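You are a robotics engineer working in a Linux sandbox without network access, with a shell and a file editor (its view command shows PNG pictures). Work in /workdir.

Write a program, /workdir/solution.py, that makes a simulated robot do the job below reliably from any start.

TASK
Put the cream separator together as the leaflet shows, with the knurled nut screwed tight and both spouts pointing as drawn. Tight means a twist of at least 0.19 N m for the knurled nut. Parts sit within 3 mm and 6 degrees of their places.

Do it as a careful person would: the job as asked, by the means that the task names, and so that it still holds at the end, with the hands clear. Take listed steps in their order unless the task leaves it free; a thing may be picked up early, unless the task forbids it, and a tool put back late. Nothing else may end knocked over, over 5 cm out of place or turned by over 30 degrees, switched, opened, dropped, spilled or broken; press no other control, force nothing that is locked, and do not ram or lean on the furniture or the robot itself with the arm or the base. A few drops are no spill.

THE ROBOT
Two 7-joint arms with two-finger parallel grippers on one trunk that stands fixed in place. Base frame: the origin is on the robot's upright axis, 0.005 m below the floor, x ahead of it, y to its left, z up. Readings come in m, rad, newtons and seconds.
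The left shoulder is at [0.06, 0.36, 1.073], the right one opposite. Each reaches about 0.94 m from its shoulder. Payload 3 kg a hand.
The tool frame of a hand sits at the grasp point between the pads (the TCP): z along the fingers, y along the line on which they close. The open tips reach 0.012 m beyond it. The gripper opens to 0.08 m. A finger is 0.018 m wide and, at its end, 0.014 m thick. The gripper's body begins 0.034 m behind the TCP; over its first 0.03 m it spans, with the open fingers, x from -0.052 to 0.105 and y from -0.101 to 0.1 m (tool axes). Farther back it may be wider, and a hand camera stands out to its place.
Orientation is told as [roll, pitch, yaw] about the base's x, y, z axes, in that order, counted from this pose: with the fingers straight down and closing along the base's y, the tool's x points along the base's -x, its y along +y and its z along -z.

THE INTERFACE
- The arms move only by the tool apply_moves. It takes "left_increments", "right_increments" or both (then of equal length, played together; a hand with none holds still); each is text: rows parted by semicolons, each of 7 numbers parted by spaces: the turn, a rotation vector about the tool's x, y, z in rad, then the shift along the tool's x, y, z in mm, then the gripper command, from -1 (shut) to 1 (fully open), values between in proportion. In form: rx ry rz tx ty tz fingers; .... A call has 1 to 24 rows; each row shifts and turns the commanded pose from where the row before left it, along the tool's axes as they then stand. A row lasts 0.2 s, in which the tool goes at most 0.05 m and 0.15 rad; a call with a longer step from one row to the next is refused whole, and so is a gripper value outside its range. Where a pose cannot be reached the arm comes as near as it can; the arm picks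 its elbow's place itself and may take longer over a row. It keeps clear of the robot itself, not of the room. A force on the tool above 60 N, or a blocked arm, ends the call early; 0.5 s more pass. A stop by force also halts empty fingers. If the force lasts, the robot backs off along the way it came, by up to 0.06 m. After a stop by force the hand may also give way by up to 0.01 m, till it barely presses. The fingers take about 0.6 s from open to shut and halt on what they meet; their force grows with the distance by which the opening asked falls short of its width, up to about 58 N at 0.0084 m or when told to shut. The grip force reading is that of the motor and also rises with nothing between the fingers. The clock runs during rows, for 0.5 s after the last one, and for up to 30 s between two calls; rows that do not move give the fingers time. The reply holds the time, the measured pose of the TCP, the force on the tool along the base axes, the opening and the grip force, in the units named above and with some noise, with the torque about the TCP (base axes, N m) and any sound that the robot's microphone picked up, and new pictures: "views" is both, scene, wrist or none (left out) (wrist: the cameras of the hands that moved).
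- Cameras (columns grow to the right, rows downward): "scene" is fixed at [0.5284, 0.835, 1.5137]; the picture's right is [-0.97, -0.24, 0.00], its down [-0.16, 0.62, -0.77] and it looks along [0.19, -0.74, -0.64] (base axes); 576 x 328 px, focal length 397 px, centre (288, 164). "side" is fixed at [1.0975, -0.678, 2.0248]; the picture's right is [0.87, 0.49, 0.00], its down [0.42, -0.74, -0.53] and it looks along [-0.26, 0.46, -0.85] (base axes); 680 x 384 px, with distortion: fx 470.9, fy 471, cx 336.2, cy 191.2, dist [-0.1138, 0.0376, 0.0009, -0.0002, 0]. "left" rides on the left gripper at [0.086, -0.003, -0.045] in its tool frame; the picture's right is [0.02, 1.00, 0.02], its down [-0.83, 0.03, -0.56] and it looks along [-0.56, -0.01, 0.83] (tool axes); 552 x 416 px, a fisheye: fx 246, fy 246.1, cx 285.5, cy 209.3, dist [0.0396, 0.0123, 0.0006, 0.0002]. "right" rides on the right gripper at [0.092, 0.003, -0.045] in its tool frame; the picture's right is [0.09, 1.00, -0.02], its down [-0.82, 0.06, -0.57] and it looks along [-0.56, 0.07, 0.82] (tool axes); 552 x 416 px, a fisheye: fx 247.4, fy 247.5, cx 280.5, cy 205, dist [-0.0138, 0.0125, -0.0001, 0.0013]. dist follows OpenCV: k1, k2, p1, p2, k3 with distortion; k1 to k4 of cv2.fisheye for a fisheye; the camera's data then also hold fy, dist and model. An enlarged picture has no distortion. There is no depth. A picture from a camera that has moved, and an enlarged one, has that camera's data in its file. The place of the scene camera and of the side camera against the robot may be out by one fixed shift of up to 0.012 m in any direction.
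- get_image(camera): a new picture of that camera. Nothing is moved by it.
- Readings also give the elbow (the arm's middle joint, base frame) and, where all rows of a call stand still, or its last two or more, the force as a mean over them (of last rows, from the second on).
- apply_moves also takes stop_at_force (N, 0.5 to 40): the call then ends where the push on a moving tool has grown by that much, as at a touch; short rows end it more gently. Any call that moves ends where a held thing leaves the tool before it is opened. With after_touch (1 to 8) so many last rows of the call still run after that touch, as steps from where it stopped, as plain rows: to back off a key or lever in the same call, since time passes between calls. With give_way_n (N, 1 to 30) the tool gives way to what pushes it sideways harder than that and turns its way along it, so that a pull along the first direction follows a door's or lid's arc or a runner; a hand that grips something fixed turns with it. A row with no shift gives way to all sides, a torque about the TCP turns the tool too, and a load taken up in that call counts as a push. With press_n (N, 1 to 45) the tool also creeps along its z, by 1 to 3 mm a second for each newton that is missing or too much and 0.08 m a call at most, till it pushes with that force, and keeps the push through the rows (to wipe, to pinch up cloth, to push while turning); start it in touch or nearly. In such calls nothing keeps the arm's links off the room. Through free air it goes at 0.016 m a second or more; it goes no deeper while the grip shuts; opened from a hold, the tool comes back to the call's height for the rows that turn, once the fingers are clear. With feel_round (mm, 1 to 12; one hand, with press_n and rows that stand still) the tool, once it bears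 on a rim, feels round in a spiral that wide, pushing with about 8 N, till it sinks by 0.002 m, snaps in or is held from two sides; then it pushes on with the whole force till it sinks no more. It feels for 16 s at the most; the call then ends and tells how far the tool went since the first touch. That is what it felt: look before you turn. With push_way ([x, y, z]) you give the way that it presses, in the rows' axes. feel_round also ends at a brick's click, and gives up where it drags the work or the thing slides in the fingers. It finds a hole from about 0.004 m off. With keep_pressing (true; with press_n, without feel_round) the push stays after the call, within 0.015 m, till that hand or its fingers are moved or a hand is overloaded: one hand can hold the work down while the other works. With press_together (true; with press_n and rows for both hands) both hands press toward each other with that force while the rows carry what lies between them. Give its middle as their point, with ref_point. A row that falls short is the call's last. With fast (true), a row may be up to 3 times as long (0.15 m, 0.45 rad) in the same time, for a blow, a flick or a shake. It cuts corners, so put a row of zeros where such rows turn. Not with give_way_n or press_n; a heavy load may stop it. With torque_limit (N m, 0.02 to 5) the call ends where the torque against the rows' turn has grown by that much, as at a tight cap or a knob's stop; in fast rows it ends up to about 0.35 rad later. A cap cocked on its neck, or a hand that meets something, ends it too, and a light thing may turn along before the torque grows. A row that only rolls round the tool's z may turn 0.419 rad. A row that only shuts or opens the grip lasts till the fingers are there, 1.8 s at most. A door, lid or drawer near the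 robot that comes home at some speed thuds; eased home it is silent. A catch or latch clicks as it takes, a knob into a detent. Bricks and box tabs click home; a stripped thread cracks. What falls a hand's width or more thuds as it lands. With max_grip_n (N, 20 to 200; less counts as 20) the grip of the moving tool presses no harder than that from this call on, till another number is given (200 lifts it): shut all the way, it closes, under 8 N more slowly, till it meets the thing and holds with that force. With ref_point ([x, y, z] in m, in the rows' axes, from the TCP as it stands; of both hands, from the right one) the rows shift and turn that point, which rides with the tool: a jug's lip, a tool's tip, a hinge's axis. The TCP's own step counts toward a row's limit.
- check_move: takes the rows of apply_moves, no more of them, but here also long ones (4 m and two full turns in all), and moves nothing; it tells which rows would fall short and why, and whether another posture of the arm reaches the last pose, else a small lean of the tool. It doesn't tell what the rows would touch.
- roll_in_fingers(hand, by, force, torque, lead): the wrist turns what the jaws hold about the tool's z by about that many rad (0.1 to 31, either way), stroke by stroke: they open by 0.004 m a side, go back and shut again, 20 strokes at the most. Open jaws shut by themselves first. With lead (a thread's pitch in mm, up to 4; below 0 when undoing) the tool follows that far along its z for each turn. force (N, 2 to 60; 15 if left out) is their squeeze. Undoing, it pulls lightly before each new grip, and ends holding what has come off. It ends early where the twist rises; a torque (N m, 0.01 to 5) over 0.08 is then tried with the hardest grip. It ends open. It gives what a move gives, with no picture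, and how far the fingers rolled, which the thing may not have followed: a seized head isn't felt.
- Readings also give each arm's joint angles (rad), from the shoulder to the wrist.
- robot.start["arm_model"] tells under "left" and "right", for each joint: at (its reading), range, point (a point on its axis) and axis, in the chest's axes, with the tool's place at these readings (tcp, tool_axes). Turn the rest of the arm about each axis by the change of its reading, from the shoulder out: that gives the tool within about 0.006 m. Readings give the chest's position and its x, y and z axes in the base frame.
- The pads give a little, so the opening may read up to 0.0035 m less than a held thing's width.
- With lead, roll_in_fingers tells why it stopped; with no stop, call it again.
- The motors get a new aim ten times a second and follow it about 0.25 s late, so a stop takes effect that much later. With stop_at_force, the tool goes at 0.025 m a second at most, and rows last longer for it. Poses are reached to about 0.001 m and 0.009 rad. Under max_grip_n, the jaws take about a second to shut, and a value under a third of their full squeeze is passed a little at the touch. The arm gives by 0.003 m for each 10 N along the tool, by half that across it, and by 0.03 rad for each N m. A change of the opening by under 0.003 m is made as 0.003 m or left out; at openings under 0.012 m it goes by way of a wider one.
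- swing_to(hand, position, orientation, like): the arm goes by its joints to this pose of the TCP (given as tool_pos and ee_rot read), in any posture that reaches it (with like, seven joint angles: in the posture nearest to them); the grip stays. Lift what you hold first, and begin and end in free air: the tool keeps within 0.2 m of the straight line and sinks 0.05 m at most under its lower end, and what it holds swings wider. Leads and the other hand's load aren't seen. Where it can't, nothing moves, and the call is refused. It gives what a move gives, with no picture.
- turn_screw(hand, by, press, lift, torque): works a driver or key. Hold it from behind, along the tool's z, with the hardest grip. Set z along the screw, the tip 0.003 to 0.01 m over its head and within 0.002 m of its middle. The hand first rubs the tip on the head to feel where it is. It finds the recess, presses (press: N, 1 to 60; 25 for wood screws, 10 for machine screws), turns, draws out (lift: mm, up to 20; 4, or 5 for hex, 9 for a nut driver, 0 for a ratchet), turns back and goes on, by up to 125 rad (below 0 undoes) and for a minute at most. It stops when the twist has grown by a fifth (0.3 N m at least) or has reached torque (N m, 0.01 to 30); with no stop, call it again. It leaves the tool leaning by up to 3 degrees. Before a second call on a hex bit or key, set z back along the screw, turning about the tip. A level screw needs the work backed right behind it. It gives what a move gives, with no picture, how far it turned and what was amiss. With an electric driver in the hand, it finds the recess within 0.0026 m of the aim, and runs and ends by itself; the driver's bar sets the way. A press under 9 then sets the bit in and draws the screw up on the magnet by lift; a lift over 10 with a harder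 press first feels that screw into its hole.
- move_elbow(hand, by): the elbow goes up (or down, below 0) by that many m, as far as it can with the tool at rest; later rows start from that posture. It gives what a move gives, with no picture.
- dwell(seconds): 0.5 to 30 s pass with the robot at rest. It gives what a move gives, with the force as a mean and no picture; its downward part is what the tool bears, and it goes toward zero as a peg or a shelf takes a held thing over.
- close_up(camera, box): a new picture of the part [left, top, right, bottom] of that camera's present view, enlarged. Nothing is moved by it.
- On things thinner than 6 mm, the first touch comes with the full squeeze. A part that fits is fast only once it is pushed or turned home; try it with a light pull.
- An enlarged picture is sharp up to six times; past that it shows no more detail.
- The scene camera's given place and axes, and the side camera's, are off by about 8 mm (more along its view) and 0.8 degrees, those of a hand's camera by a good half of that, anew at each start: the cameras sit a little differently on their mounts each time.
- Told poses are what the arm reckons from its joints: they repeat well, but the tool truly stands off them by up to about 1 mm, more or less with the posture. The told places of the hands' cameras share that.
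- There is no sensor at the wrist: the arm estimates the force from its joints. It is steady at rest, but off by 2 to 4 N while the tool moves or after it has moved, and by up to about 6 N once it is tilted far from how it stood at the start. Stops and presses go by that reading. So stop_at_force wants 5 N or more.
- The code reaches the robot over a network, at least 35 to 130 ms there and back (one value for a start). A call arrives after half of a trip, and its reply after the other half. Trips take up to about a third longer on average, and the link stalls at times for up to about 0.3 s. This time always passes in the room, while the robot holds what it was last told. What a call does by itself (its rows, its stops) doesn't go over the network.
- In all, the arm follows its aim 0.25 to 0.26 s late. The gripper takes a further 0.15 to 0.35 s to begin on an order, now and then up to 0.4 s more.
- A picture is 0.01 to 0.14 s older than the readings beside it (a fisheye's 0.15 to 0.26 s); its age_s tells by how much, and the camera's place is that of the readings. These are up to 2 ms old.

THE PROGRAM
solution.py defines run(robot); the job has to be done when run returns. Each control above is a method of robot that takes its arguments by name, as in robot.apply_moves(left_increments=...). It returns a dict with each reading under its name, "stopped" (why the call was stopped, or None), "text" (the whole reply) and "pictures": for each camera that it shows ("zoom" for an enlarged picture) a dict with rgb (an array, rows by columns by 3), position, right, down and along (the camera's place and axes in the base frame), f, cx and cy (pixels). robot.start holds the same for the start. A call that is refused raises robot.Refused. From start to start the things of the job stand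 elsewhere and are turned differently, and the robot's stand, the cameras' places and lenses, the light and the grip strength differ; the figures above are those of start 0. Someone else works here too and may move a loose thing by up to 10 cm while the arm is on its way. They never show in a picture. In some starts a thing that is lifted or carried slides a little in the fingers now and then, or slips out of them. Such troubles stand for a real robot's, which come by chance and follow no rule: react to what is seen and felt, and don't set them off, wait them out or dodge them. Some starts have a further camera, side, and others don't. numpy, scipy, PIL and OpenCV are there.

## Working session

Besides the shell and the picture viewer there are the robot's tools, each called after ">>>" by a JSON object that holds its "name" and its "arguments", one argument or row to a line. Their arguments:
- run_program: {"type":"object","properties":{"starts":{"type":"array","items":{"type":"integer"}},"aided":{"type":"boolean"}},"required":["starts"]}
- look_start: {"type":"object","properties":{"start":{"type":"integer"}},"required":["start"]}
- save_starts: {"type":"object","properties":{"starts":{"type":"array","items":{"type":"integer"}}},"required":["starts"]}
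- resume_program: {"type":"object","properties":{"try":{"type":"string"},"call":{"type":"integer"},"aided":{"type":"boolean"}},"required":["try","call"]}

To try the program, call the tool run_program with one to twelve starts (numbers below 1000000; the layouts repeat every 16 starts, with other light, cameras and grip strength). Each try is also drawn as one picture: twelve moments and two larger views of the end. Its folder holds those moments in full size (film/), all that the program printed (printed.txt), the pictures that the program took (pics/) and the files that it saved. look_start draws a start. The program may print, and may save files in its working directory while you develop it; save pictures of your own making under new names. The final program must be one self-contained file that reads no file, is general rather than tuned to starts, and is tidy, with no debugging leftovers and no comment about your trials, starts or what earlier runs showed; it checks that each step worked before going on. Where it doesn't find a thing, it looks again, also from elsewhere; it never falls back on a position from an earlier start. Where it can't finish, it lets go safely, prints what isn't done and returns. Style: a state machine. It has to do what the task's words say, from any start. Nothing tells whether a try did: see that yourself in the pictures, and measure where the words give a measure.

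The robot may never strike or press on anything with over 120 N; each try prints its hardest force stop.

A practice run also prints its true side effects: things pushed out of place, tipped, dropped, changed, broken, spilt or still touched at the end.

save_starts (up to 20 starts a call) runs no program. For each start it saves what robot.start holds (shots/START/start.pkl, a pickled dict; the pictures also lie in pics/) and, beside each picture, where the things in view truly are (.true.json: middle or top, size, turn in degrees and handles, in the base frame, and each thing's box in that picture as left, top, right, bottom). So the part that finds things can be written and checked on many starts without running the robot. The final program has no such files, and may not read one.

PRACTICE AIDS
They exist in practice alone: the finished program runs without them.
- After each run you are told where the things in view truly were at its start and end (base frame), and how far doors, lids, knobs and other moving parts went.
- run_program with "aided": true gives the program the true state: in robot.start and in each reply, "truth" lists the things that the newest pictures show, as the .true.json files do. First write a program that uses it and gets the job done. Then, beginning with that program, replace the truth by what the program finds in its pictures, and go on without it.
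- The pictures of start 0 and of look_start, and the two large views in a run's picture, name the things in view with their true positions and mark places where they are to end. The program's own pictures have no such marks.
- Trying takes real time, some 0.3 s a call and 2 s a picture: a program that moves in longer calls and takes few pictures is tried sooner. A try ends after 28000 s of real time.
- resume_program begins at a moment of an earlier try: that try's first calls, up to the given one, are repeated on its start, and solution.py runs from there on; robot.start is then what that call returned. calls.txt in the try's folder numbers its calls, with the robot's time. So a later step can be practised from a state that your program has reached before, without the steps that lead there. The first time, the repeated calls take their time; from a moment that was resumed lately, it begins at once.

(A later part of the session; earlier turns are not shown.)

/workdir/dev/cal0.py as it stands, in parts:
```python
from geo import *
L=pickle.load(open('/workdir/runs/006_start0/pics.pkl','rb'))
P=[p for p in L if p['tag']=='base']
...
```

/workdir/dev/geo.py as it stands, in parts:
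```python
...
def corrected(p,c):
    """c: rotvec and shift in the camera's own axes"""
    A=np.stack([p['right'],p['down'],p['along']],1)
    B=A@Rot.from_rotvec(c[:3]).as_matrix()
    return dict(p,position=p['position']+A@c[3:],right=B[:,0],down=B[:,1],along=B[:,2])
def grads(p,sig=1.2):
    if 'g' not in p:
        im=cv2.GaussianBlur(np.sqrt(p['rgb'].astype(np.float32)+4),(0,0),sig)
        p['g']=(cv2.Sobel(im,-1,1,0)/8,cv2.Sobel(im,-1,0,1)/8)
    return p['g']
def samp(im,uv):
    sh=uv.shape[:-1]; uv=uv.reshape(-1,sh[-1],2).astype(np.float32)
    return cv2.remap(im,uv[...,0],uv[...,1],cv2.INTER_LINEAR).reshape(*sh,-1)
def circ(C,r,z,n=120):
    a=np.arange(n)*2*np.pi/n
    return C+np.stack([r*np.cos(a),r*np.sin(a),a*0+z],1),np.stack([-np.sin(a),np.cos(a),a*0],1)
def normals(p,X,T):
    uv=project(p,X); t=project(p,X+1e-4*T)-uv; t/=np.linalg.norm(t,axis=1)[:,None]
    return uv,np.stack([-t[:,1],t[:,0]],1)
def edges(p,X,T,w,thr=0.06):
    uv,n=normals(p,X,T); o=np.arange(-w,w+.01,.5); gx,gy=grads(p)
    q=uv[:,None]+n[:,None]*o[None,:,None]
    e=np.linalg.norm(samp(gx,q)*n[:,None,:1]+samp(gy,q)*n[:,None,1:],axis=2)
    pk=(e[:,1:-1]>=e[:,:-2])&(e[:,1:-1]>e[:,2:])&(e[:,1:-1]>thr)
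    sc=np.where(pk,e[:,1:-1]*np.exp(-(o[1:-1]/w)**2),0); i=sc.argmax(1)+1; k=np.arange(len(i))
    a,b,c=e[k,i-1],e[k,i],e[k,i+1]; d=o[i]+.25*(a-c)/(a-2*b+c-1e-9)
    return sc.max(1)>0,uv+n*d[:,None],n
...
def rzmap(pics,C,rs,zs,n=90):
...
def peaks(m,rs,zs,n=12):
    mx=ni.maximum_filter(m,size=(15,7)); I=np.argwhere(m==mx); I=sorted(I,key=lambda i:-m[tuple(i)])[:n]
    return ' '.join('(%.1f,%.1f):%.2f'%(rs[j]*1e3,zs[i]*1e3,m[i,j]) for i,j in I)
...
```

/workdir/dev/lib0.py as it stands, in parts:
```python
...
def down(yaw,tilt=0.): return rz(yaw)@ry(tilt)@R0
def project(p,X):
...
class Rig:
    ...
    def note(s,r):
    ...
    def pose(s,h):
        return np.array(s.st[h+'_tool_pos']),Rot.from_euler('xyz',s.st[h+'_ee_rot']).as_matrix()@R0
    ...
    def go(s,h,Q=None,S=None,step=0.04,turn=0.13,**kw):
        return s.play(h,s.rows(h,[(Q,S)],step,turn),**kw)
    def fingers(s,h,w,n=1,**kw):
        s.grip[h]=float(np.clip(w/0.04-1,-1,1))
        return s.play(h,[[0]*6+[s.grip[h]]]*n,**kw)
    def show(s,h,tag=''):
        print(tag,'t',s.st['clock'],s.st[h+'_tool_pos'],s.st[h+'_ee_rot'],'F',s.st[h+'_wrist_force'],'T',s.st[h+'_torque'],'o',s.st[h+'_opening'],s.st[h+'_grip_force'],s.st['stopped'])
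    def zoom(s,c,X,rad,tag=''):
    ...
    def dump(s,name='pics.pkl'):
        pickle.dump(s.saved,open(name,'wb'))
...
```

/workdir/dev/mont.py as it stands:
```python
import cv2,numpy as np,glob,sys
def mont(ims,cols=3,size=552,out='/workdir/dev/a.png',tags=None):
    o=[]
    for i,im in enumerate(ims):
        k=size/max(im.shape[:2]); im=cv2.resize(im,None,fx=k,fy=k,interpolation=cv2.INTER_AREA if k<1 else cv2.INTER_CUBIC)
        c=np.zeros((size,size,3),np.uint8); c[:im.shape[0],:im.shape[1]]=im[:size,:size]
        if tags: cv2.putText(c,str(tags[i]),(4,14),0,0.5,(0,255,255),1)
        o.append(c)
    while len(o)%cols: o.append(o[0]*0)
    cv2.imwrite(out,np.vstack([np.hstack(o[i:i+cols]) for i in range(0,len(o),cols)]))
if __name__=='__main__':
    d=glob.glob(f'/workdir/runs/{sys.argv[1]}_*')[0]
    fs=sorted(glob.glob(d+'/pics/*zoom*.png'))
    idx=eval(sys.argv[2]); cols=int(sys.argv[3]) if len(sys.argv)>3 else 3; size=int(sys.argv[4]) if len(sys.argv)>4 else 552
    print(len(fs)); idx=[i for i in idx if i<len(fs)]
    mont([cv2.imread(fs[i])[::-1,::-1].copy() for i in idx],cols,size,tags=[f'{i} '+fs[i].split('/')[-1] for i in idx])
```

View /workdir/dev/a.png

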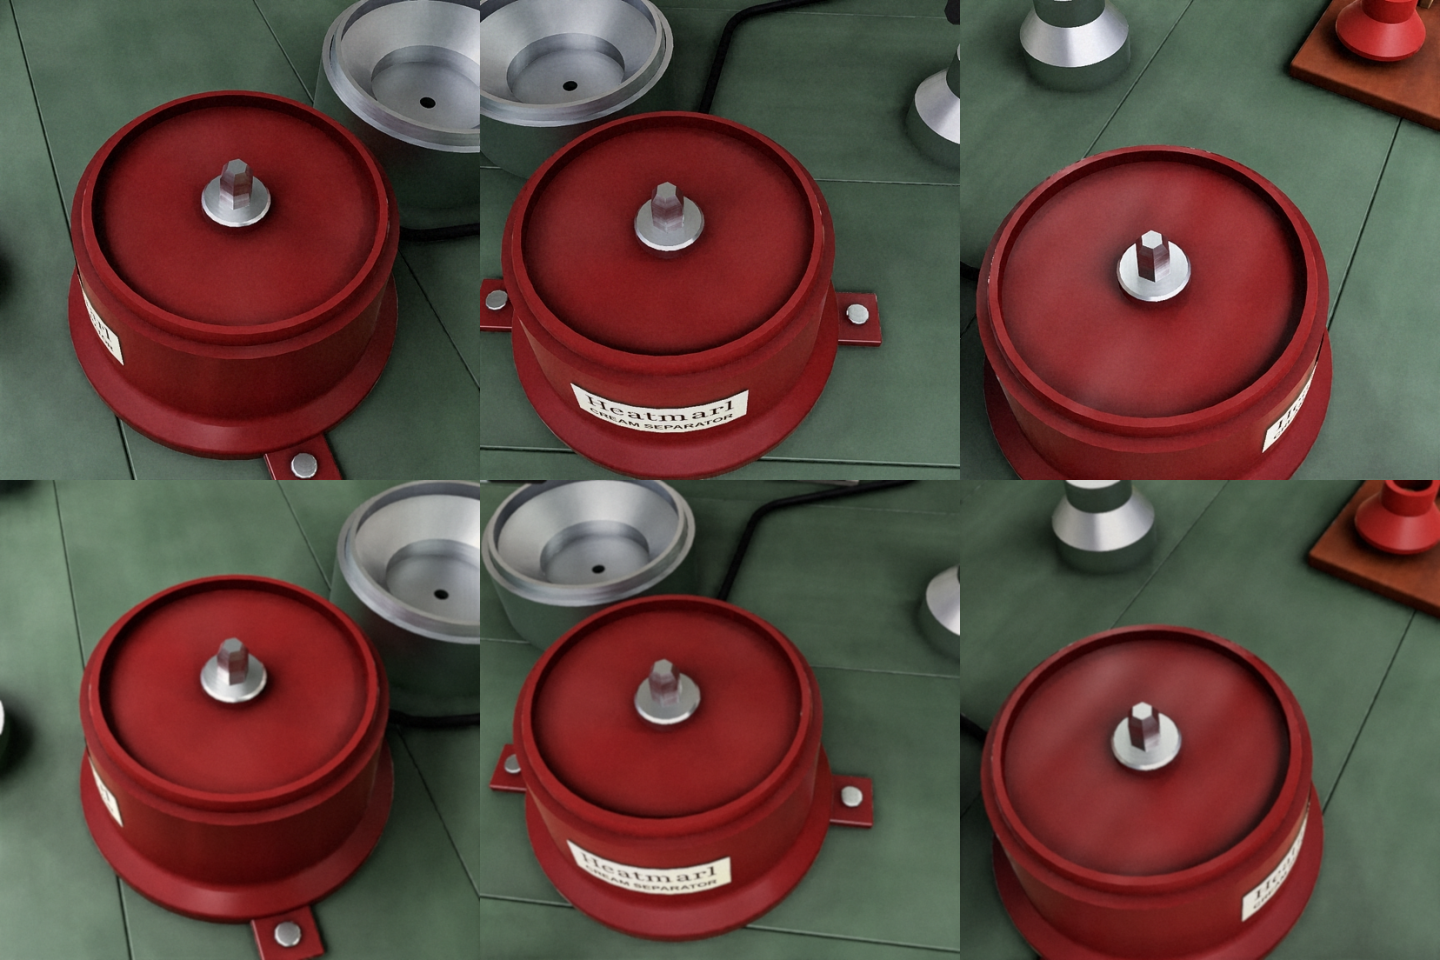

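```bash
cd /workdir/dev; cat > cal1.py <<'E'
from geo import *
L=pickle.load(open('/workdir/runs/006_start0/pics.pkl','rb'))
P=[p for p in L if p['tag']=='base']
for p in P: grads(p)
def score(p,C,r,z):
    X,T=circ(C,r,z,90); uv,n=normals(p,X,T); gx,gy=grads(p)
    e=np.linalg.norm(samp(gx,uv)*n[:,:1]+samp(gy,uv)*n[:,1:],axis=-1); return (e/(e+.5)).mean()
obs=[]
for p in P:
    C0=np.array([0.7152,-0.0122,0.745]) if p['cam']=='left' else np.array([0.7168,-0.0068,0.745])
    for k,(rr,z) in enumerate(((np.arange(.011,.0126,.0005),0.078),(np.arange(.048,.0521,.0005),0.076))):
        b=max((score(p,C0+[dx,dy,0],r,z),dx,dy,r) for dx in np.arange(-.006,.0061,.0005) for dy in np.arange(-.006,.0061,.0005) for r in rr)
        print(p['cam'],np.round(b,4))
        ok,q,n=edges(p,*circ(C0+[b[1],b[2],0],b[3],z),2.5)
        obs.append((p,k,q[ok],n[ok]))
def res(v):
    out=[v[:3]/0.005,v[3:6]/0.003,v[6:9]/0.005,v[9:12]/0.003]
    for p,k,q,n in obs:
        c=corrected(p,v[:6] if p['cam']=='left' else v[6:12]); r,z=v[14+2*k:16+2*k]
        d=c['along']+np.outer((q[:,0]-c['cx'])/c['f'],c['right'])+np.outer((q[:,1]-c['cy'])/c['f'],c['down'])
        X=c['position']+d*((z+.745-c['position'][2])/d[:,2:])
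        out.append((np.hypot(X[:,0]-v[12],X[:,1]-v[13])-r)/0.001)
    return np.concatenate(out)
v=least_squares(res,np.r_[np.zeros(12),.716,-.01,.012,.078,.05,.076],x_scale=1e-3).x
print((v*1e3).round(2), res(v)[12:].std())
cal={'left':v[:6],'right':v[6:12]}; pickle.dump(cal,open('cal0.pkl','wb'))
Q=[corrected(p,cal[p['cam']]) for p in P]
rs=np.arange(0.002,0.08,.00025); zs=np.arange(-.005,.105,.00025)
m=rzmap(Q,np.r_[v[12:14],.745],rs,zs); print(peaks(m,rs,zs,20))
cv2.imwrite('a.png',cv2.resize((m[::-1]/m.max()*255).astype(np.uint8),None,fx=2,fy=2))
E
python3 cal1.py
```

```text
left [0.3781 0.006  0.006  0.011 ]
left [0.4517 0.006  0.006  0.0505]
left [0.7699 0.005  0.003  0.0115]
left [0.7248 0.006  0.0055 0.0485]
left [0.3152 0.003  0.006  0.011 ]
left [0.418  0.0045 0.0055 0.049 ]
left [0.2199 0.006  0.006  0.0125]
left [0.2503 0.0045 0.006  0.052 ]
right [0.5959 0.006  0.006  0.012 ]
right [0.4949 0.006  0.006  0.0495]
right [7.614e-01 3.000e-03 5.000e-04 1.100e-02]
right [0.6444 0.005  0.002  0.048 ]
right [0.7328 0.0035 0.006  0.011 ]
right [0.5088 0.0025 0.006  0.052 ]
right [0.3241 0.0055 0.006  0.011 ]
right [0.438 0.006 0.006 0.049]
[-4.7400e+00 -7.5100e+00  1.8680e+01  2.5700e+00 -2.4500e+00  1.9340e+01
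  1.1760e+01 -9.6500e+00 -5.0900e+00 -8.2000e-01  6.4000e-01  2.1040e+01
  7.2164e+02 -5.6200e+00  1.0690e+01  7.1160e+01  4.6550e+01  7.0070e+01] 1.533251853624197
(44.5,70.8):0.24 (46.0,72.3):0.23 (48.8,66.5):0.23 (47.3,68.8):0.22 (43.8,66.3):0.21 (45.8,67.5):0.21 (46.3,63.8):0.21 (2.3,77.8):0.21 (42.5,73.3):0.21 (40.8,76.8):0.21 (9.0,72.8):0.20 (42.3,75.3):0.20 (49.0,61.3):0.20 (52.5,64.5):0.20 (48.8,72.0):0.20 (2.8,80.8):0.20 (4.0,51.5):0.20 (40.5,73.8):0.20 (54.8,54.5):0.20 (5.0,59.8):0.20
```

View /workdir/dev/a.png

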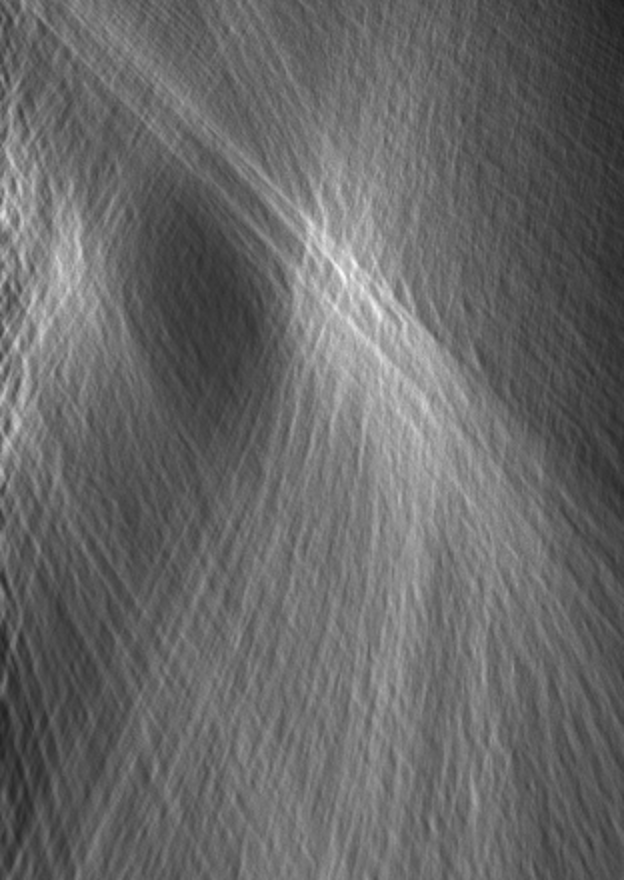

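```bash
cd /workdir/dev; cat >> geo.py <<'E'
def field(p,sig):
    if ('f',sig) in p: return p[('f',sig)]
    gx,gy=grads(p); a,b,c=(gx*gx).sum(2),(gx*gy).sum(2),(gy*gy).sum(2)
    d=np.hypot(a-c,2*b)+1e-9; mag=np.sqrt((a+c+d)/2); th=.5*np.arctan2(2*b,a-c)
    v,u=np.indices(mag.shape,dtype=np.float32); du,dv=np.cos(th),np.sin(th)
    pk=(mag>=cv2.remap(mag,u+du,v+dv,1))&(mag>cv2.remap(mag,u-du,v-dv,1))
    tau=2.5*np.median(mag); w=pk*mag**4/(mag**4+tau**4)
    p[('f',sig)]=cv2.GaussianBlur(np.dstack([w*(a-c)/d,w*2*b/d]).astype(np.float32),(0,0),sig)*sig*2.5
    return p[('f',sig)]
def search(p,C,circles,span,step,sig=2):
    X,T=map(np.concatenate,zip(*[circ(C,r,z,60) for r,z in circles])); uv,n=normals(p,X,T)
    J=[(project(p,X+d*1e-3)-uv)*1e3 for d in np.eye(3)[:2]]
    o=np.arange(-span,span+1e-9,step); D=np.stack(np.meshgrid(o,o),-1).reshape(-1,2)
    q=uv+D[:,:1,None]*J[0]+D[:,1:,None]*J[1]
    s=(samp(field(p,sig),q)*np.stack([n[:,0]**2-n[:,1]**2,2*n[:,0]*n[:,1]],1)).sum(2).mean(1)
    return s.max(),*D[s.argmax()]
def rzmap(pics,C,rs,zs,n=90):
    out=np.zeros((len(zs),len(rs))); a=np.arange(n)*2*np.pi/n
    for p in pics:
        F=field(p,1.0)
        for i,z in enumerate(zs):
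            X=(C+np.stack([np.outer(rs,np.cos(a)),np.outer(rs,np.sin(a)),np.full((len(rs),n),z)],-1)).reshape(-1,3)
            T=np.tile(np.stack([-np.sin(a),np.cos(a),a*0],1),(len(rs),1))
            uv,nn=normals(p,X,T); uv=uv.reshape(len(rs),n,2); nn=nn.reshape(len(rs),n,2)
            out[i]+=(samp(F,uv)*np.stack([nn[...,0]**2-nn[...,1]**2,2*nn[...,0]*nn[...,1]],-1)).sum(2).mean(1)
    return out/len(pics)
def cres(c,q,C,r,z):
    d=c['along']+np.outer((q[:,0]-c['cx'])/c['f'],c['right'])+np.outer((q[:,1]-c['cy'])/c['f'],c['down'])
    X=c['position']+d*((z+C[2]-c['position'][2])/d[:,2:]); a=np.arctan2(X[:,1]-C[1],X[:,0]-C[0])
    uv,n=normals(c,C+np.stack([r*np.cos(a),r*np.sin(a),a*0+z],1),np.stack([-np.sin(a),np.cos(a),a*0],1))
    return ((q-uv)*n).sum(1)
E
cat > cal1.py <<'E'
from geo import *
L=pickle.load(open('/workdir/runs/006_start0/pics.pkl','rb'))
P=[p for p in L if p['tag']=='base']
obs=[]
for p in P:
    C0=np.array([0.72,-0.008,0.745]); field(p,1.0)
    for k,(rr,z) in enumerate(((np.arange(.0105,.0126,.0005),0.072),(np.arange(.047,.0506,.0005),0.072))):
        b=max((*search(p,C0,[(r,z)],.016,.0005),r) for r in rr)
        print(p['cam'],np.round(b,4))
        ok,q,n=edges(p,*circ(C0+[b[1],b[2],0],b[3],z),2.5)
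        obs.append((p,k,q[ok],n[ok]))
def res(v):
    out=[v[:3]/0.005,v[3:6]/0.003,v[6:9]/0.005,v[9:12]/0.003]
    for p,k,q,n in obs:
        c=corrected(p,v[:6] if p['cam']=='left' else v[6:12]); r,z=v[14+2*k:16+2*k]
        out.append(cres(c,q,np.r_[v[12:14],.745],r,z)/3)
    return np.concatenate(out)
v=least_squares(res,np.r_[np.zeros(12),.716,-.01,.012,.078,.05,.076],x_scale=1e-3).x
np.set_printoptions(suppress=True,linewidth=150)
print((v*1e3).round(2), res(v)[12:].std()*3)
cal={'left':v[:6],'right':v[6:12]}; pickle.dump(cal,open('cal0.pkl','wb'))
Q=[corrected(p,cal[p['cam']]) for p in P]
rs=np.arange(0.002,0.08,.00025); zs=np.arange(-.005,.105,.00025)
m=rzmap(Q,np.r_[v[12:14],.745],rs,zs); print(peaks(m,rs,zs,20))
cv2.imwrite('a.png',cv2.resize((m[::-1].clip(0)/m.max()*255).astype(np.uint8),None,fx=1.5,fy=1.5))
E
python3 cal1.py
```

```text
left [1.0968 0.004  0.007  0.0115]
left [1.1014 0.0045 0.007  0.0495]
left [0.8676 0.002  0.0035 0.0115]
left [1.0218 0.0025 0.0045 0.0495]
left [0.8139 0.0025 0.007  0.0115]
left [0.9792 0.004  0.007  0.0495]
left [0.8543 0.0065 0.0085 0.0115]
left [1.0574 0.007  0.0075 0.0495]
right [1.0772 0.006  0.009  0.0115]
right [1.0516 0.006  0.0095 0.0475]
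right [0.8443 0.001  0.006  0.0115]
right [1.0157e+00 1.0000e-03 7.0000e-03 4.7500e-02]
right [0.817  0.005  0.0085 0.0115]
right [1.0213 0.006  0.009  0.0475]
right [0.7677 0.009  0.0055 0.0115]
right [1.0317 0.0095 0.005  0.0475]
[  4.03   0.44   0.18  -2.44   1.76   3.51   0.55  -4.87   2.94  -3.5   -1.6   -7.13 725.22  -3.16  11.81  69.77  49.05  71.23] 0.614775081330716
(49.0,71.3):0.91 (57.0,65.5):0.73 (11.8,69.8):0.71 (51.8,71.5):0.70 (3.0,87.3):0.68 (49.3,65.0):0.53 (53.0,69.8):0.52 (53.5,66.5):0.51 (5.0,84.5):0.43 (46.5,68.5):0.42 (52.0,61.8):0.41 (47.3,75.8):0.41 (45.3,65.5):0.37 (69.0,8.5):0.37 (5.5,79.3):0.36 (13.3,67.0):0.33 (58.5,52.0):0.33 (55.8,58.0):0.32 (47.8,62.5):0.31 (59.8,30.3):0.28
```

```bash
cd /workdir/dev; cat > meas.py <<'E'
from geo import *
np.set_printoptions(suppress=True,linewidth=150)
L=pickle.load(open('/workdir/runs/004_start0/pics.pkl','rb')); cal=pickle.load(open('cal0.pkl','rb'))
A={'cone disc':((.591,-.431,.764),(12.5,15.5),16,26),'top disc':((.686,-.216,.764),(12.5,15.5),29,26),'rubber ring':((.678,-.29,.764),(26,30),3.5,32),'knurled nut':((.677,-.378,.755),(9,11),12,20),
'bowl hood':((.84,-.152,.745),(15,20),50,31),'cream spout':((.887-.034*.259,-.294-.034*.966,.745),(48,50.5),36,60),'bowl bottom':((.596,.047,.745),(5,6),74,35),'float':((.578,.174,.745),(5,6.5),30,28),
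'milk spout':((.634+.034*.07,.315+.034,.745),(48,50.5),52,60),'float chamber':((.856,.061,.745),(48,50.5),46,60),'milk tank':((.849,.412,.745),(84,86),77,88),'tap plug':((.648,-.453,.755),(9,10),20,22)}
for p in L:
    C,rr,z,R=A[p['tag']]; C=np.array(C); p=corrected(p,cal[p['cam']])
    b=max((*search(p,C,[(r,z/1e3)],.005,.0002),r) for r in np.arange(*rr,.2)/1e3)
    rs=np.arange(0.002,R/1e3,.0002); zs=np.arange(-.012,z/1e3+.005,.0002)
    if p['tag']=='tap plug': zs=np.arange(-.01,.06,.0002)
    m=rzmap([p],C+[b[1],b[2],0],rs,zs); print(p['tag'],(np.array(b[1:])*1e3).round(1),peaks(m,rs,zs,11))
E
python3 meas.py
```

```text
cone disc [ 1.2 -0.6 14.1] (14.0,16.0):0.83 (10.4,16.0):0.81 (8.0,16.8):0.78 (24.0,3.0):0.66 (7.0,18.2):0.50 (24.0,0.2):0.35 (8.2,14.0):0.29 (12.4,13.2):0.29 (12.0,18.6):0.28 (10.4,20.6):0.24 (10.8,11.0):0.24
cone disc [-0.4 -0.6 13.9] (14.0,16.2):0.86 (8.0,17.2):0.85 (10.2,17.0):0.79 (24.0,2.0):0.72 (7.0,18.2):0.57 (9.8,20.6):0.52 (7.8,11.6):0.51 (9.4,-1.4):0.44 (9.8,3.6):0.41 (8.6,5.0):0.38 (9.2,7.6):0.37
top disc [ 1.2  0.4 13.9] (14.0,28.8):0.88 (10.4,28.8):0.84 (23.8,3.0):0.51 (7.0,18.2):0.49 (14.0,16.2):0.48 (24.0,0.6):0.41 (8.0,16.8):0.34 (5.4,21.6):0.32 (12.0,31.4):0.30 (4.6,22.6):0.30 (12.4,26.2):0.29
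top disc [-1.4  0.8 14.1] (7.0,19.0):0.89 (10.2,31.0):0.82 (24.0,2.2):0.78 (14.0,29.6):0.71 (8.2,15.4):0.66 (10.2,14.0):0.58 (10.4,12.0):0.57 (8.0,10.6):0.57 (7.2,23.8):0.52 (9.6,18.8):0.47 (10.0,24.8):0.42
rubber ring [ 0.6 -0.4 29.4] (25.0,3.4):0.88 (29.4,3.4):0.77 (28.8,-1.6):0.47 (25.2,-0.8):0.45 (26.4,-2.4):0.39 (27.6,-4.0):0.39 (23.8,1.0):0.38 (30.4,2.0):0.38 (27.6,0.0):0.32 (26.8,6.6):0.31 (25.2,8.4):0.25
rubber ring [-0.8 -1.  29.4] (29.4,3.0):0.82 (25.0,3.2):0.74 (25.0,-0.4):0.63 (22.6,-10.6):0.16 (21.4,0.6):0.15 (22.0,7.0):0.14 (23.0,-6.4):0.14 (11.2,-3.8):0.14 (11.2,-12.0):0.12 (20.2,7.4):0.12 (11.2,6.0):0.11
knurled nut [ 0.6  1.2 10.2] (10.2,12.2):0.64 (16.8,12.0):0.42 (10.0,1.6):0.32 (16.8,0.4):0.29 (17.6,2.2):0.29 (2.4,0.4):0.28 (6.6,6.6):0.23 (4.2,9.6):0.21 (13.2,16.8):0.21 (10.0,-10.8):0.19 (8.0,4.6):0.19
knurled nut [ 0.2 -0.  10.2] (10.2,11.8):0.57 (9.8,4.6):0.44 (16.6,13.4):0.42 (10.2,1.4):0.39 (9.4,-3.0):0.31 (17.8,4.0):0.22 (18.4,1.2):0.22 (10.2,-9.8):0.20 (8.8,11.6):0.19 (8.2,15.6):0.18 (17.2,-1.4):0.16
tap plug [4.4 1.2 9.8] (9.8,23.6):0.66 (9.0,25.6):0.48 (7.4,-3.8):0.44 (6.0,-6.4):0.43 (5.4,27.4):0.34 (5.2,24.2):0.33 (9.6,19.4):0.30 (7.0,29.0):0.25 (6.4,1.2):0.24 (3.2,23.6):0.23 (4.8,40.6):0.23
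tap plug [-0.2  1.2  9.8] (9.8,20.2):0.33 (5.6,17.4):0.24 (7.0,19.2):0.23 (7.0,55.0):0.23 (6.4,33.2):0.23 (5.8,46.6):0.23 (7.2,51.4):0.23 (5.6,51.0):0.23 (7.2,39.6):0.22 (7.0,43.0):0.22 (6.8,59.8):0.22
bowl hood [ 1.8 -0.2 18.2] (18.2,50.0):0.90 (10.2,50.0):0.78 (29.0,18.2):0.56 (18.0,34.0):0.50 (10.2,46.2):0.35 (9.0,48.0):0.35 (28.8,0.2):0.31 (3.2,54.8):0.28 (16.2,31.0):0.26 (6.0,43.8):0.22 (13.2,42.4):0.22
bowl hood [-2.8  0.2 18. ] (10.2,50.0):0.93 (18.0,50.0):0.91 (28.8,18.2):0.57 (17.8,33.8):0.49 (29.0,0.8):0.37 (9.2,48.0):0.36 (16.2,30.0):0.28 (30.6,6.4):0.24 (27.8,-4.2):0.24 (3.6,37.8):0.23 (30.6,14.0):0.21
cream spout [-0.8 -0.2 48.6] (48.6,35.8):0.91 (57.2,30.0):0.83 (19.8,19.4):0.80 (53.8,30.0):0.74 (52.6,31.6):0.70 (54.6,33.0):0.67 (50.4,25.6):0.66 (53.6,34.2):0.66 (51.6,24.4):0.62 (48.8,27.8):0.59 (46.8,30.6):0.59
cream spout [-1.2  0.6 48.6] (48.6,35.8):0.93 (57.2,29.6):0.87 (19.8,19.2):0.84 (53.6,29.4):0.74 (52.4,31.0):0.74 (54.4,33.0):0.69 (47.0,30.2):0.64 (50.6,25.0):0.64 (51.8,23.6):0.63 (48.6,27.8):0.63 (47.0,38.0):0.57
bowl bottom [0.6 0.2 5.8] (5.8,74.0):0.87 (8.8,74.0):0.79 (32.8,17.6):0.59 (29.8,17.6):0.56 (10.0,72.2):0.54 (23.8,8.4):0.50 (10.0,23.2):0.42 (8.8,70.4):0.38 (10.0,63.2):0.37 (7.4,72.2):0.36 (7.2,76.0):0.35
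bowl bottom [-1.4  1.2  5.8] (5.8,74.4):0.95 (8.6,75.2):0.89 (8.8,71.8):0.88 (10.0,69.6):0.79 (9.8,72.6):0.76 (5.8,57.6):0.57 (10.2,53.6):0.56 (10.4,50.2):0.55 (30.8,1.4):0.45 (31.0,-0.4):0.45 (13.2,30.4):0.44
float [-1.  -0.2  6. ] (25.6,11.0):0.81 (7.0,29.0):0.64 (5.8,30.0):0.61 (25.6,2.0):0.43 (27.2,5.4):0.30 (27.2,8.8):0.30 (7.6,17.2):0.27 (9.8,24.4):0.23 (11.0,22.8):0.21 (8.6,34.0):0.18 (9.0,32.2):0.18
float [-1.4  0.6  6.4] (24.0,27.2):0.53 (6.4,30.6):0.52 (6.8,23.4):0.41 (7.0,19.8):0.40 (7.2,16.4):0.38 (7.2,32.0):0.37 (7.6,8.2):0.32 (7.6,25.4):0.30 (7.8,4.6):0.30 (8.0,1.4):0.29 (8.2,-2.4):0.29
milk spout [ 0.6 -0.  49. ] (49.0,51.4):0.98 (37.8,32.6):0.91 (35.0,30.6):0.80 (54.0,46.4):0.77 (53.0,47.4):0.76 (36.4,34.4):0.74 (53.8,49.4):0.72 (57.2,45.6):0.70 (52.0,51.2):0.68 (50.6,41.6):0.66 (48.8,43.8):0.61
milk spout [-1.4 -4.6 49.6] (31.8,56.6):0.92 (34.0,56.8):0.89 (34.0,48.4):0.67 (50.0,50.6):0.65 (48.6,54.6):0.63 (51.4,36.6):0.62 (49.2,43.0):0.61 (45.4,54.6):0.56 (53.0,56.8):0.56 (54.4,39.2):0.53 (53.2,50.8):0.53
float chamber [-0.4  1.4 48.6] (3.8,13.6):0.94 (56.6,40.4):0.86 (48.6,46.2):0.79 (48.4,38.6):0.66 (51.2,46.2):0.65 (30.4,24.4):0.65 (2.8,11.6):0.59 (53.0,41.4):0.57 (53.8,43.6):0.53 (52.6,44.8):0.51 (51.2,35.4):0.49
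float chamber [-0.4  0.6 49. ] (3.8,13.2):0.91 (57.0,40.2):0.83 (49.0,46.0):0.81 (51.6,46.0):0.69 (48.8,38.2):0.66 (30.6,24.0):0.65 (2.8,11.2):0.61 (53.4,41.2):0.59 (54.2,43.4):0.53 (53.0,44.6):0.52 (51.6,35.0):0.46
milk tank [ 0.8 -1.8 85.4] (7.8,27.6):0.95 (81.8,76.4):0.92 (85.6,77.2):0.91 (12.0,27.6):0.85 (53.6,10.6):0.81 (84.0,78.6):0.69 (81.4,48.2):0.67 (82.6,79.6):0.62 (84.8,44.8):0.58 (83.2,75.2):0.56 (84.8,74.0):0.56
milk tank [-0.8  1.2 85. ] (7.8,27.8):0.91 (85.0,77.4):0.88 (81.4,76.6):0.85 (81.4,47.8):0.81 (12.0,27.6):0.80 (83.4,79.2):0.77 (53.4,10.6):0.73 (83.4,77.0):0.69 (83.2,74.6):0.60 (81.8,80.8):0.54 (9.6,33.0):0.52
```

```bash
cd /workdir; cat > dev/e4.py <<'E'
def run(robot):
    g=Rig(robot); h='left'; X=np.array([0.58,0.1,1.15])
    S=down(1.0,-1.5); m=g.mount['right']
    g.go(h,[0.55,0.3,1.15])
    g.go('right',X-S@(m['position']+0.27*m['along']),S); g.show('right')
    for n,C,r,z,yaw,op,rad in (('bowl',(.596,.047),0,.060,0,.05,.045),('milk',(.6364,.349),.0532,.046,1.57,.04,.07),('chamber',(.856,.061),.0514,.053,1.2,.03,.07),('tank',(.849,.412),.0833,.070,1.57,.03,.1)):
        C=np.array(C+(.745,)); off=np.array([-np.sin(yaw)*r,np.cos(yaw)*r,z]); P=C+off
        g.grip[h]=op/.04-1
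        g.go(h,P+[0,0,.15],down(yaw)); g.go(h,P+[0,0,.03],down(yaw)); g.go(h,P,down(yaw),stop_at_force=8); g.show(h,n+' at %s'%P.round(4))
        g.fingers(h,0); g.show(h,'shut')
        g.zoom(h,C+[0,0,.03],rad*1.2,n+' shut')
        g.go(h,P+[0,0,.12],down(yaw),step=.02); g.note(robot.dwell(seconds=1)); g.show(h,'lifted')
        g.zoom(h,C+[0,0,.15],rad*1.2,n+' held')
        g.go(h,X+off,down(yaw)); g.show(h,'shown')
        z=g.zoom('right',X+[0,0,.015],rad,n+' under'); print([t for t in z['truth'] if t['centre'][2]>1])
        g.go(h,P+[0,0,.12],down(yaw)); g.go(h,P+[0,0,.01],down(yaw));g.go(h,P-[0,0,.002],down(yaw),stop_at_force=6); g.show(h,'down')
        g.fingers(h,op); g.go(h,P+[0,0,.15])
    g.grip[h]=-.5
    g.go(h,X,down(1.0)); g.zoom('right',X+[0,0,.015],.06,'fingers')
    S=down(1.0,-0.98); g.go('right',X-S@(m['position']+0.27*m['along']),S); g.show('right')
    g.zoom('right',X+[0,0,.015],.05,'fingers');g.zoom('right',X+[0,0,.05],.15,'fingers'); g.show(h)
    g.go(h,X,down(1.0-1.5708)); g.zoom('right',X+[0,0,.015],.05,'fingers');g.zoom('right',X+[0,0,.05],.15,'fingers'); g.show(h)
    g.dump()
E
cat dev/lib0.py dev/e4.py > solution.py
```

```text
(no output)
```

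>>> {"name": "run_program", "arguments": {
  "starts": [0],
  "aided": true
}}

```text
start 0: the program ran to its end; ended at 97 s after 70 calls; force stops 0; side effects: none; picture: runs/007_start0/film.png
truly, at the start (base frame, m): bowl bottom middle [0.596, 0.047, 0.782], turned -91.0 degrees; rubber ring middle [0.678, -0.29, 0.766]; cone disc middle [0.615, -0.208, 0.772], turned -163.0 degrees; cone disc middle [0.607, -0.282, 0.772], turned -16.0 degrees; cone disc middle [0.599, -0.357, 0.772], turned -140.0 degrees; cone disc middle [0.591, -0.431, 0.772], turned -45.0 degrees; top disc middle [0.686, -0.216, 0.778], turned -99.0 degrees; bowl hood middle [0.84, -0.152, 0.77], turned -92.0 degrees; milk spout middle [0.634, 0.315, 0.771], turned -94.0 degrees; cream spout middle [0.887, -0.294, 0.763], turned 75.0 degrees; float chamber middle [0.856, 0.061, 0.768], turned -142.0 degrees; float middle [0.578, 0.174, 0.76], turned -109.0 degrees; milk tank middle [0.849, 0.412, 0.784], turned -86.0 degrees; tap plug middle [0.648, -0.453, 0.796], turned -130.0 degrees; knurled nut middle [0.677, -0.378, 0.761], turned 103.0 degrees; drying board middle [0.639, -0.323, 0.763], turned -96.0 degrees
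truly, at the end (base frame, m): bowl bottom middle [0.596, 0.047, 0.782], turned -91.0 degrees; rubber ring middle [0.678, -0.29, 0.766]; cone disc middle [0.615, -0.208, 0.772], turned -163.0 degrees; cone disc middle [0.607, -0.282, 0.772], turned -16.0 degrees; cone disc middle [0.599, -0.357, 0.772], turned -140.0 degrees; cone disc middle [0.591, -0.431, 0.772], turned -45.0 degrees; top disc middle [0.686, -0.216, 0.778], turned -99.0 degrees; bowl hood middle [0.84, -0.152, 0.77], turned -92.0 degrees; milk spout middle [0.632, 0.314, 0.771], turned -97.0 degrees; cream spout middle [0.887, -0.294, 0.763], turned 75.0 degrees; float chamber middle [0.849, 0.063, 0.768], turned -145.0 degrees; float middle [0.578, 0.174, 0.76], turned -109.0 degrees; milk tank middle [0.848, 0.417, 0.784], turned -82.0 degrees; tap plug middle [0.648, -0.453, 0.796], turned -130.0 degrees; knurled nut middle [0.677, -0.378, 0.761], turned 103.0 degrees
] F [0.5, 0.0, 0.1] T [0.04, 0.19, -0.01] o 0.0075 58.1 None
[{'name': 'milk spout', 'centre': [0.577, 0.064, 1.176], 'size': [0.183, 0.115, 0.052], 'yaw': -96.0, 'tilt': 2, 'foot_top_z': [1.149, 1.204]}]
down t 44.2 [0.5831, 0.3502, 0.7915] [0.0, 0.002, 1.566] F [1.4, -0.1, 1.6] T [0.04, 0.34, 0.03] o 0.0075 57.5 stopped in row 1 (left hand): the force on the tool changed by as much as was asked; the commanded pose now lies on the row's line, as far along as the tool got
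chamber at [0.8081 0.0796 0.798 ] t 52.2 [0.8077, 0.0798, 0.798] [-0.007, 0.0, 1.197] F [1.4, -2.2, 2.3] T [0.09, 0.16, 0.01] o 0.0306 0.1 None
shut t 53.4 [0.8075, 0.0798, 0.7979] [-0.005, 0.0, 1.197] F [1.7, -2.3, 2.2] T [0.1, 0.22, 0.01] o 0.002 57.8 None
lifted t 56.9 [0.8077, 0.0795, 0.9184] [-0.002, 0.0, 1.206] F [1.3, -1.0, 1.0] T [0.05, 0.15, -0.03] o 0.002 58.1 None
shown t 59.7 [0.5327, 0.1183, 1.2032] [0.005, -0.002, 1.197] F [0.3, -1.0, 0.5] T [0.03, 0.16, 0.01] o 0.002 58.4 None
[{'name': 'float chamber', 'centre': [0.58, 0.098, 1.174], 'size': [0.115, 0.115, 0.046], 'yaw': -145.0, 'tilt': 0, 'foot_top_z': [1.151, 1.197]}]
down t 65.0 [0.8082, 0.0797, 0.7979] [-0.002, -0.004, 1.197] F [1.4, -0.2, 4.1] T [-0.16, 0.08, 0.12] o 0.002 57.1 None
tank at [0.7657 0.4121 0.815 ] t 72.9 [0.7656, 0.4126, 0.8145] [0.002, -0.004, 1.574] F [0.6, -1.3, 1.2] T [0.13, 0.16, -0.02] o 0.0299 0.0 None
shut t 74.2 [0.766, 0.4126, 0.815] [-0.002, -0.003, 1.573] F [1.1, -1.3, 2.8] T [0.2, -0.06, -0.05] o 0.0026 57.7 None
lifted t 77.8 [0.7661, 0.4124, 0.934] [0.007, 0.005, 1.564] F [1.7, 0.0, -1.6] T [-0.08, 0.52, -0.07] o 0.0026 58.5 None
shown t 81.0 [0.4985, 0.0981, 1.2198] [0.002, 0.002, 1.574] F [2.3, -0.4, -1.4] T [0.1, 0.5, -0.05] o 0.0026 58.0 None
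[{'name': 'milk tank', 'centre': [0.581, 0.104, 1.188], 'size': [0.17, 0.17, 0.078], 'yaw': -82.0, 'tilt': 1, 'foot_top_z': [1.147, 1.228]}]
down t 86.8 [0.7659, 0.4133, 0.8146] [-0.01, -0.004, 1.564] F [1.8, 0.1, 0.4] T [-0.22, 0.27, 0.11] o 0.0026 58.1 stopped in row 1 (left hand): the force on the tool changed by as much as was asked; the commanded pose now lies on the row's line, as far along as the tool got
 t 93.4 [0.4997, -0.0648, 1.1994] [0.002, -0.972, 0.997] F [1.8, -1.6, 1.6] T [-0.09, 0.28, 0.09] o 0.08 0.0 None
 t 93.4 [0.5804, 0.1004, 1.1507] [0.005, 0.003, 1.0] F [2.0, -1.3, 1.4] T [-0.04, 0.3, -0.05] o 0.0196 0.1 None
 t 96.7 [0.5803, 0.1006, 1.1493] [0.0, -0.007, -0.573] F [1.9, -1.4, 2.2] T [0.18, 0.26, 0.04] o 0.0196 0.1 None
```

```bash
cd /workdir; head -12 runs/007_start0/printed.txt | cut -c1-220; python3 dev/mont.py 007 "[1,4,7,10,2,5,8,11,13,14,15,16]" 4 480
```

```text
 t 5.7 [0.499, -0.0651, 1.1034] [-0.043, -1.499, 1.047] F [3.1, 0.3, 1.3] T [-0.18, 0.13, 0.3] o 0.08 0.1 None
bowl at [0.596 0.047 0.805] t 11.1 [0.5962, 0.0469, 0.8054] [0.0, -0.002, 0.001] F [1.9, -0.7, 3.9] T [0.04, 0.2, 0.09] o 0.0501 0.0 None
shut t 12.8 [0.5962, 0.047, 0.8056] [0.0, -0.002, -0.005] F [1.4, -0.6, 2.9] T [0.02, 0.12, 0.07] o 0.0199 58.5 None
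lifted t 16.1 [0.5967, 0.048, 0.9245] [-0.003, 0.005, 0.004] F [2.0, -0.2, -0.5] T [-0.04, 0.3, -0.06] o 0.0199 57.3 None
shown t 18.3 [0.5791, 0.1004, 1.2104] [-0.003, -0.005, 0.002] F [2.3, -0.2, -1.2] T [0.0, 0.24, 0.04] o 0.0199 58.0 None
[{'name': 'bowl bottom', 'centre': [0.579, 0.1, 1.186], 'size': [0.066, 0.066, 0.074], 'yaw': -91.0, 'tilt': 0, 'foot_top_z': [1.149, 1.223]}]
down t 23.0 [0.5966, 0.0469, 0.8057] [0.002, 0.002, 0.005] F [0.4, -0.3, 0.7] T [0.0, 0.12, -0.07] o 0.0199 57.3 stopped in row 1 (left hand): the force on the tool changed by as much as was asked; the commanded pose now
milk at [0.5832 0.349  0.791 ] t 31.7 [0.5828, 0.3487, 0.7911] [0.0, -0.006, 1.569] F [0.7, -0.1, 1.6] T [-0.12, -0.01, 0.07] o 0.0399 0.0 None
shut t 33.0 [0.5828, 0.3487, 0.7913] [0.002, -0.007, 1.569] F [0.3, 0.0, 0.9] T [-0.1, 0.08, 0.06] o 0.0075 58.1 None
lifted t 36.4 [0.5827, 0.3498, 0.9109] [-0.005, 0.009, 1.569] F [2.2, -0.3, -0.4] T [0.09, 0.39, 0.0] o 0.0075 57.9 None
shown t 39.1 [0.5278, 0.0991, 1.195] [0.002, 0.0, 1.573] F [0.5, 0.0, 0.1] T [0.04, 0.19, -0.01] o 0.0075 58.1 None
[{'name': 'milk spout', 'centre': [0.577, 0.064, 1.176], 'size': [0.183, 0.115, 0.052], 'yaw': -96.0, 'tilt': 2, 'foot_top_z': [1.149, 1.204]}]
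17
```

View /workdir/dev/a.png

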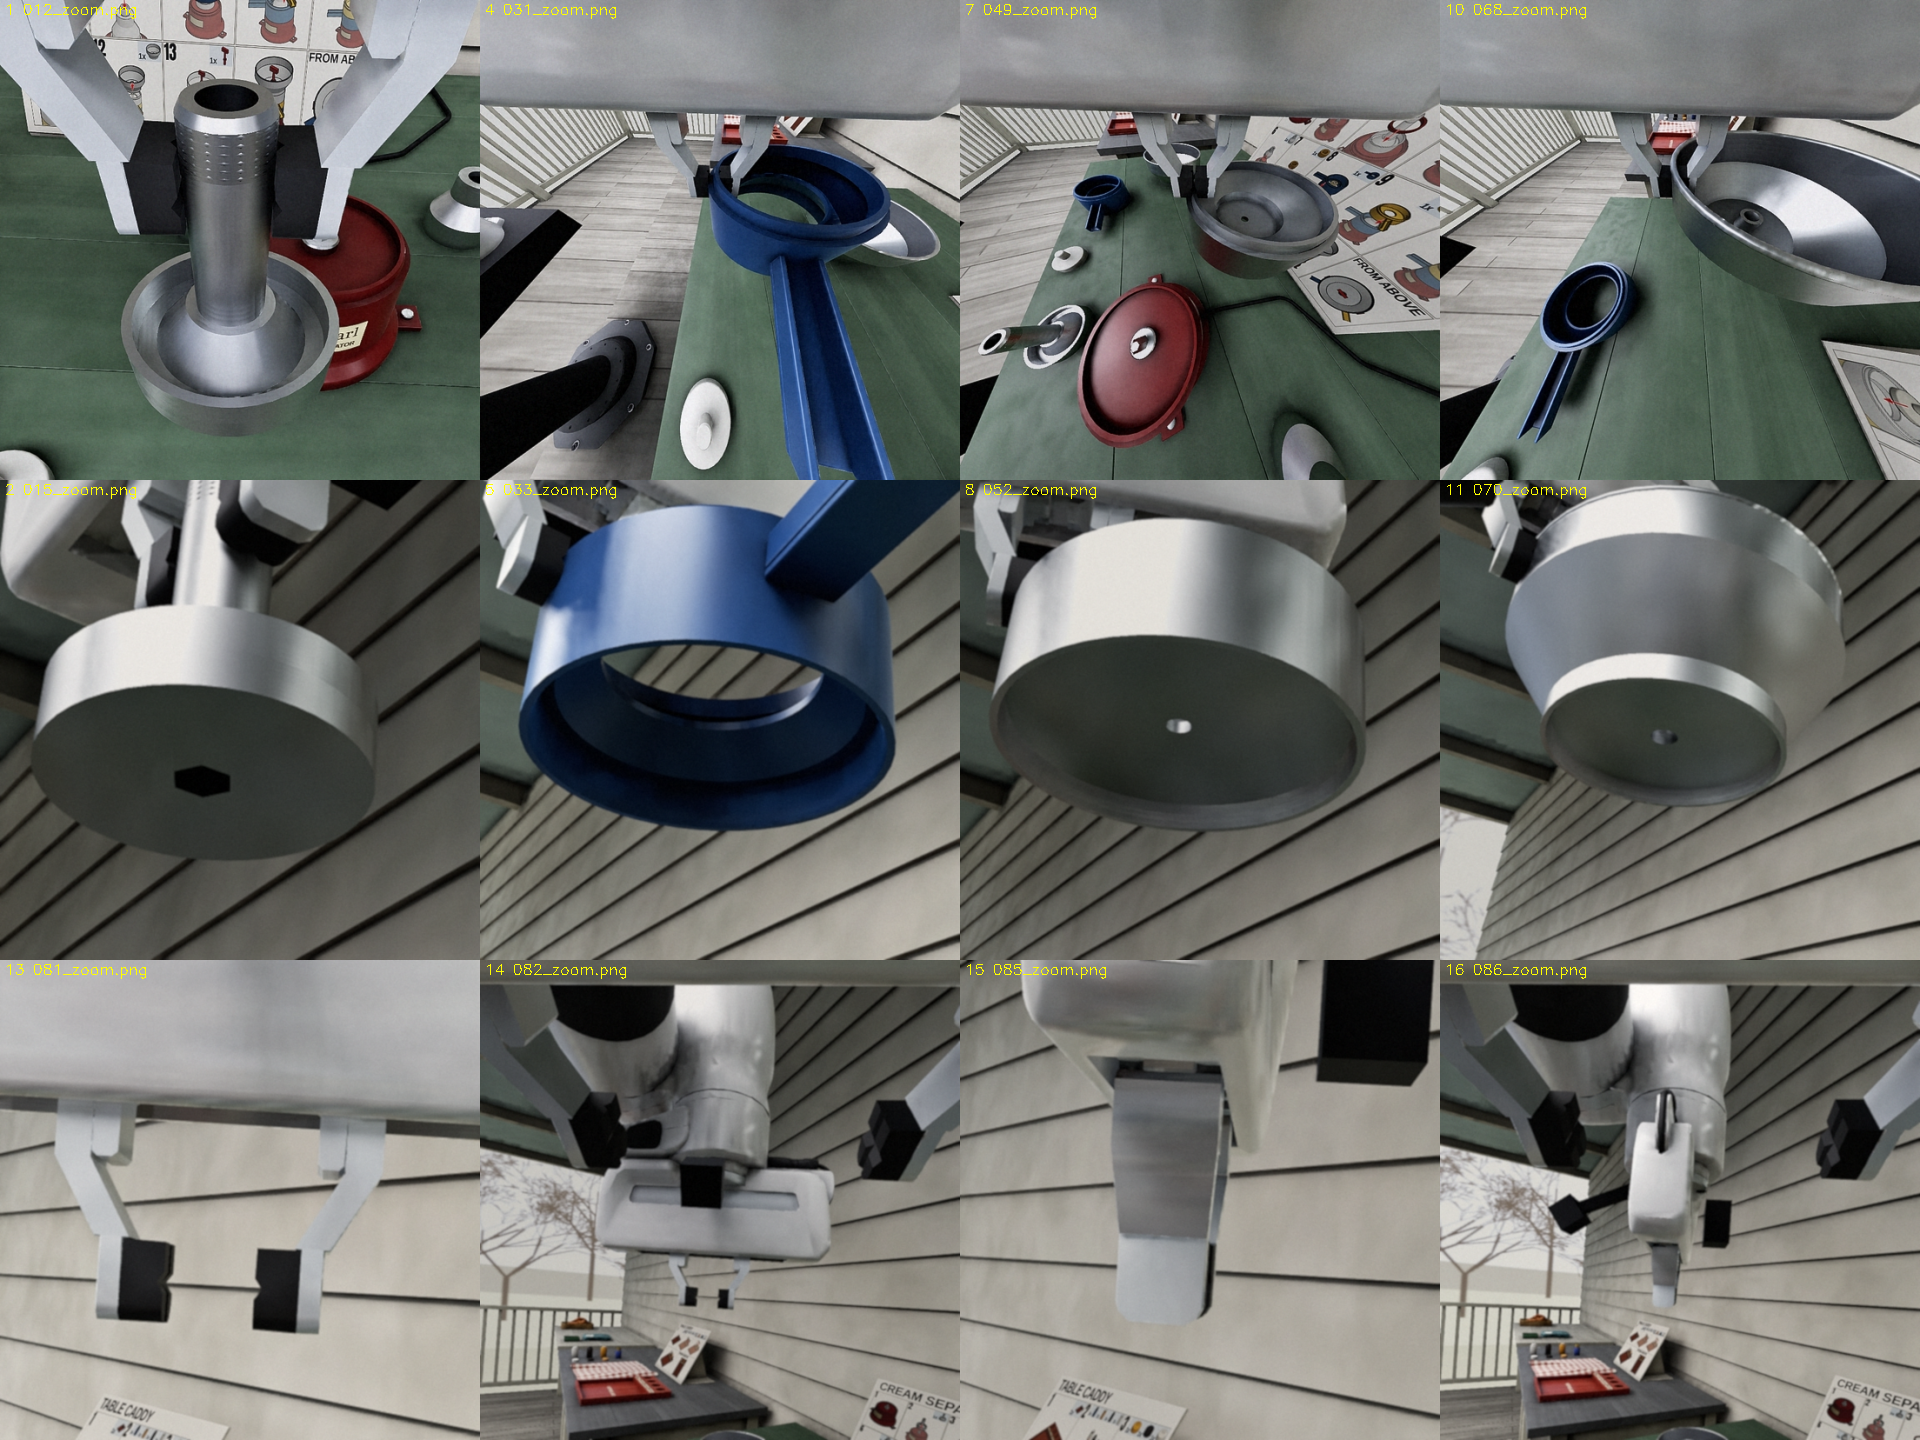

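```bash
cd /workdir; cat > dev/e5.py <<'E'
def err(g,h,P,S,tag):
    Q,R=g.pose(h); print(tag,((Q-P)*1e3).round(1),(Rot.from_matrix(R@S.T).as_rotvec()*1e3).round(0),g.st[h+'_wrist_force'],g.st[h+'_torque'],(g.st['stopped'] or '')[:70])
def run(robot):
    g=Rig(robot); h='left'; S=down(0)
    g.go('right',[0.5,-0.4,1.1])
    P=np.array([.596,.0475,.85])
    for i in range(4): g.go(h,P,S); err(g,h,P,S,'same')
    g.note(robot.dwell(seconds=1)); err(g,h,P,S,'dwell')
    g.note(robot.dwell(seconds=2)); err(g,h,P,S,'dwell')
    for i in range(5): P=P-[0,0,.009]; g.go(h,P,S,step=.005); err(g,h,P,S,'down')
    g.fingers(h,0); err(g,h,P,S,'shut')
    g.go(h,P+[0,0,.12],S)
    A=np.array([.7252,-.0032,.745+.06])
    for z in (.12,.11,.1,.095,.09): P=A+[0,0,z]; g.go(h,P,S,step=.02); err(g,h,P,S,'over')
    P=A+[0,0,.069]
    for k in range(8):
        S=down(k*.14)
        if k: g.go(h,g.pose(h)[0]+[0,0,.004],S)
        g.go(h,P,S,step=.001,stop_at_force=6); err(g,h,P,S,'try')
        if g.pose(h)[0][2]<P[2]+.003: break
    g.zoom(h,A+[0,0,.03],.06)
    g.fingers(h,.06); r=g.go(h,P+[0,0,.08],S); g.zoom(h,A+[0,0,.03],.06); print(g.truth['bowl bottom']); print(r['text'][-400:])
E
cat dev/lib0.py dev/e5.py > solution.py
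```

```text
(no output)
```

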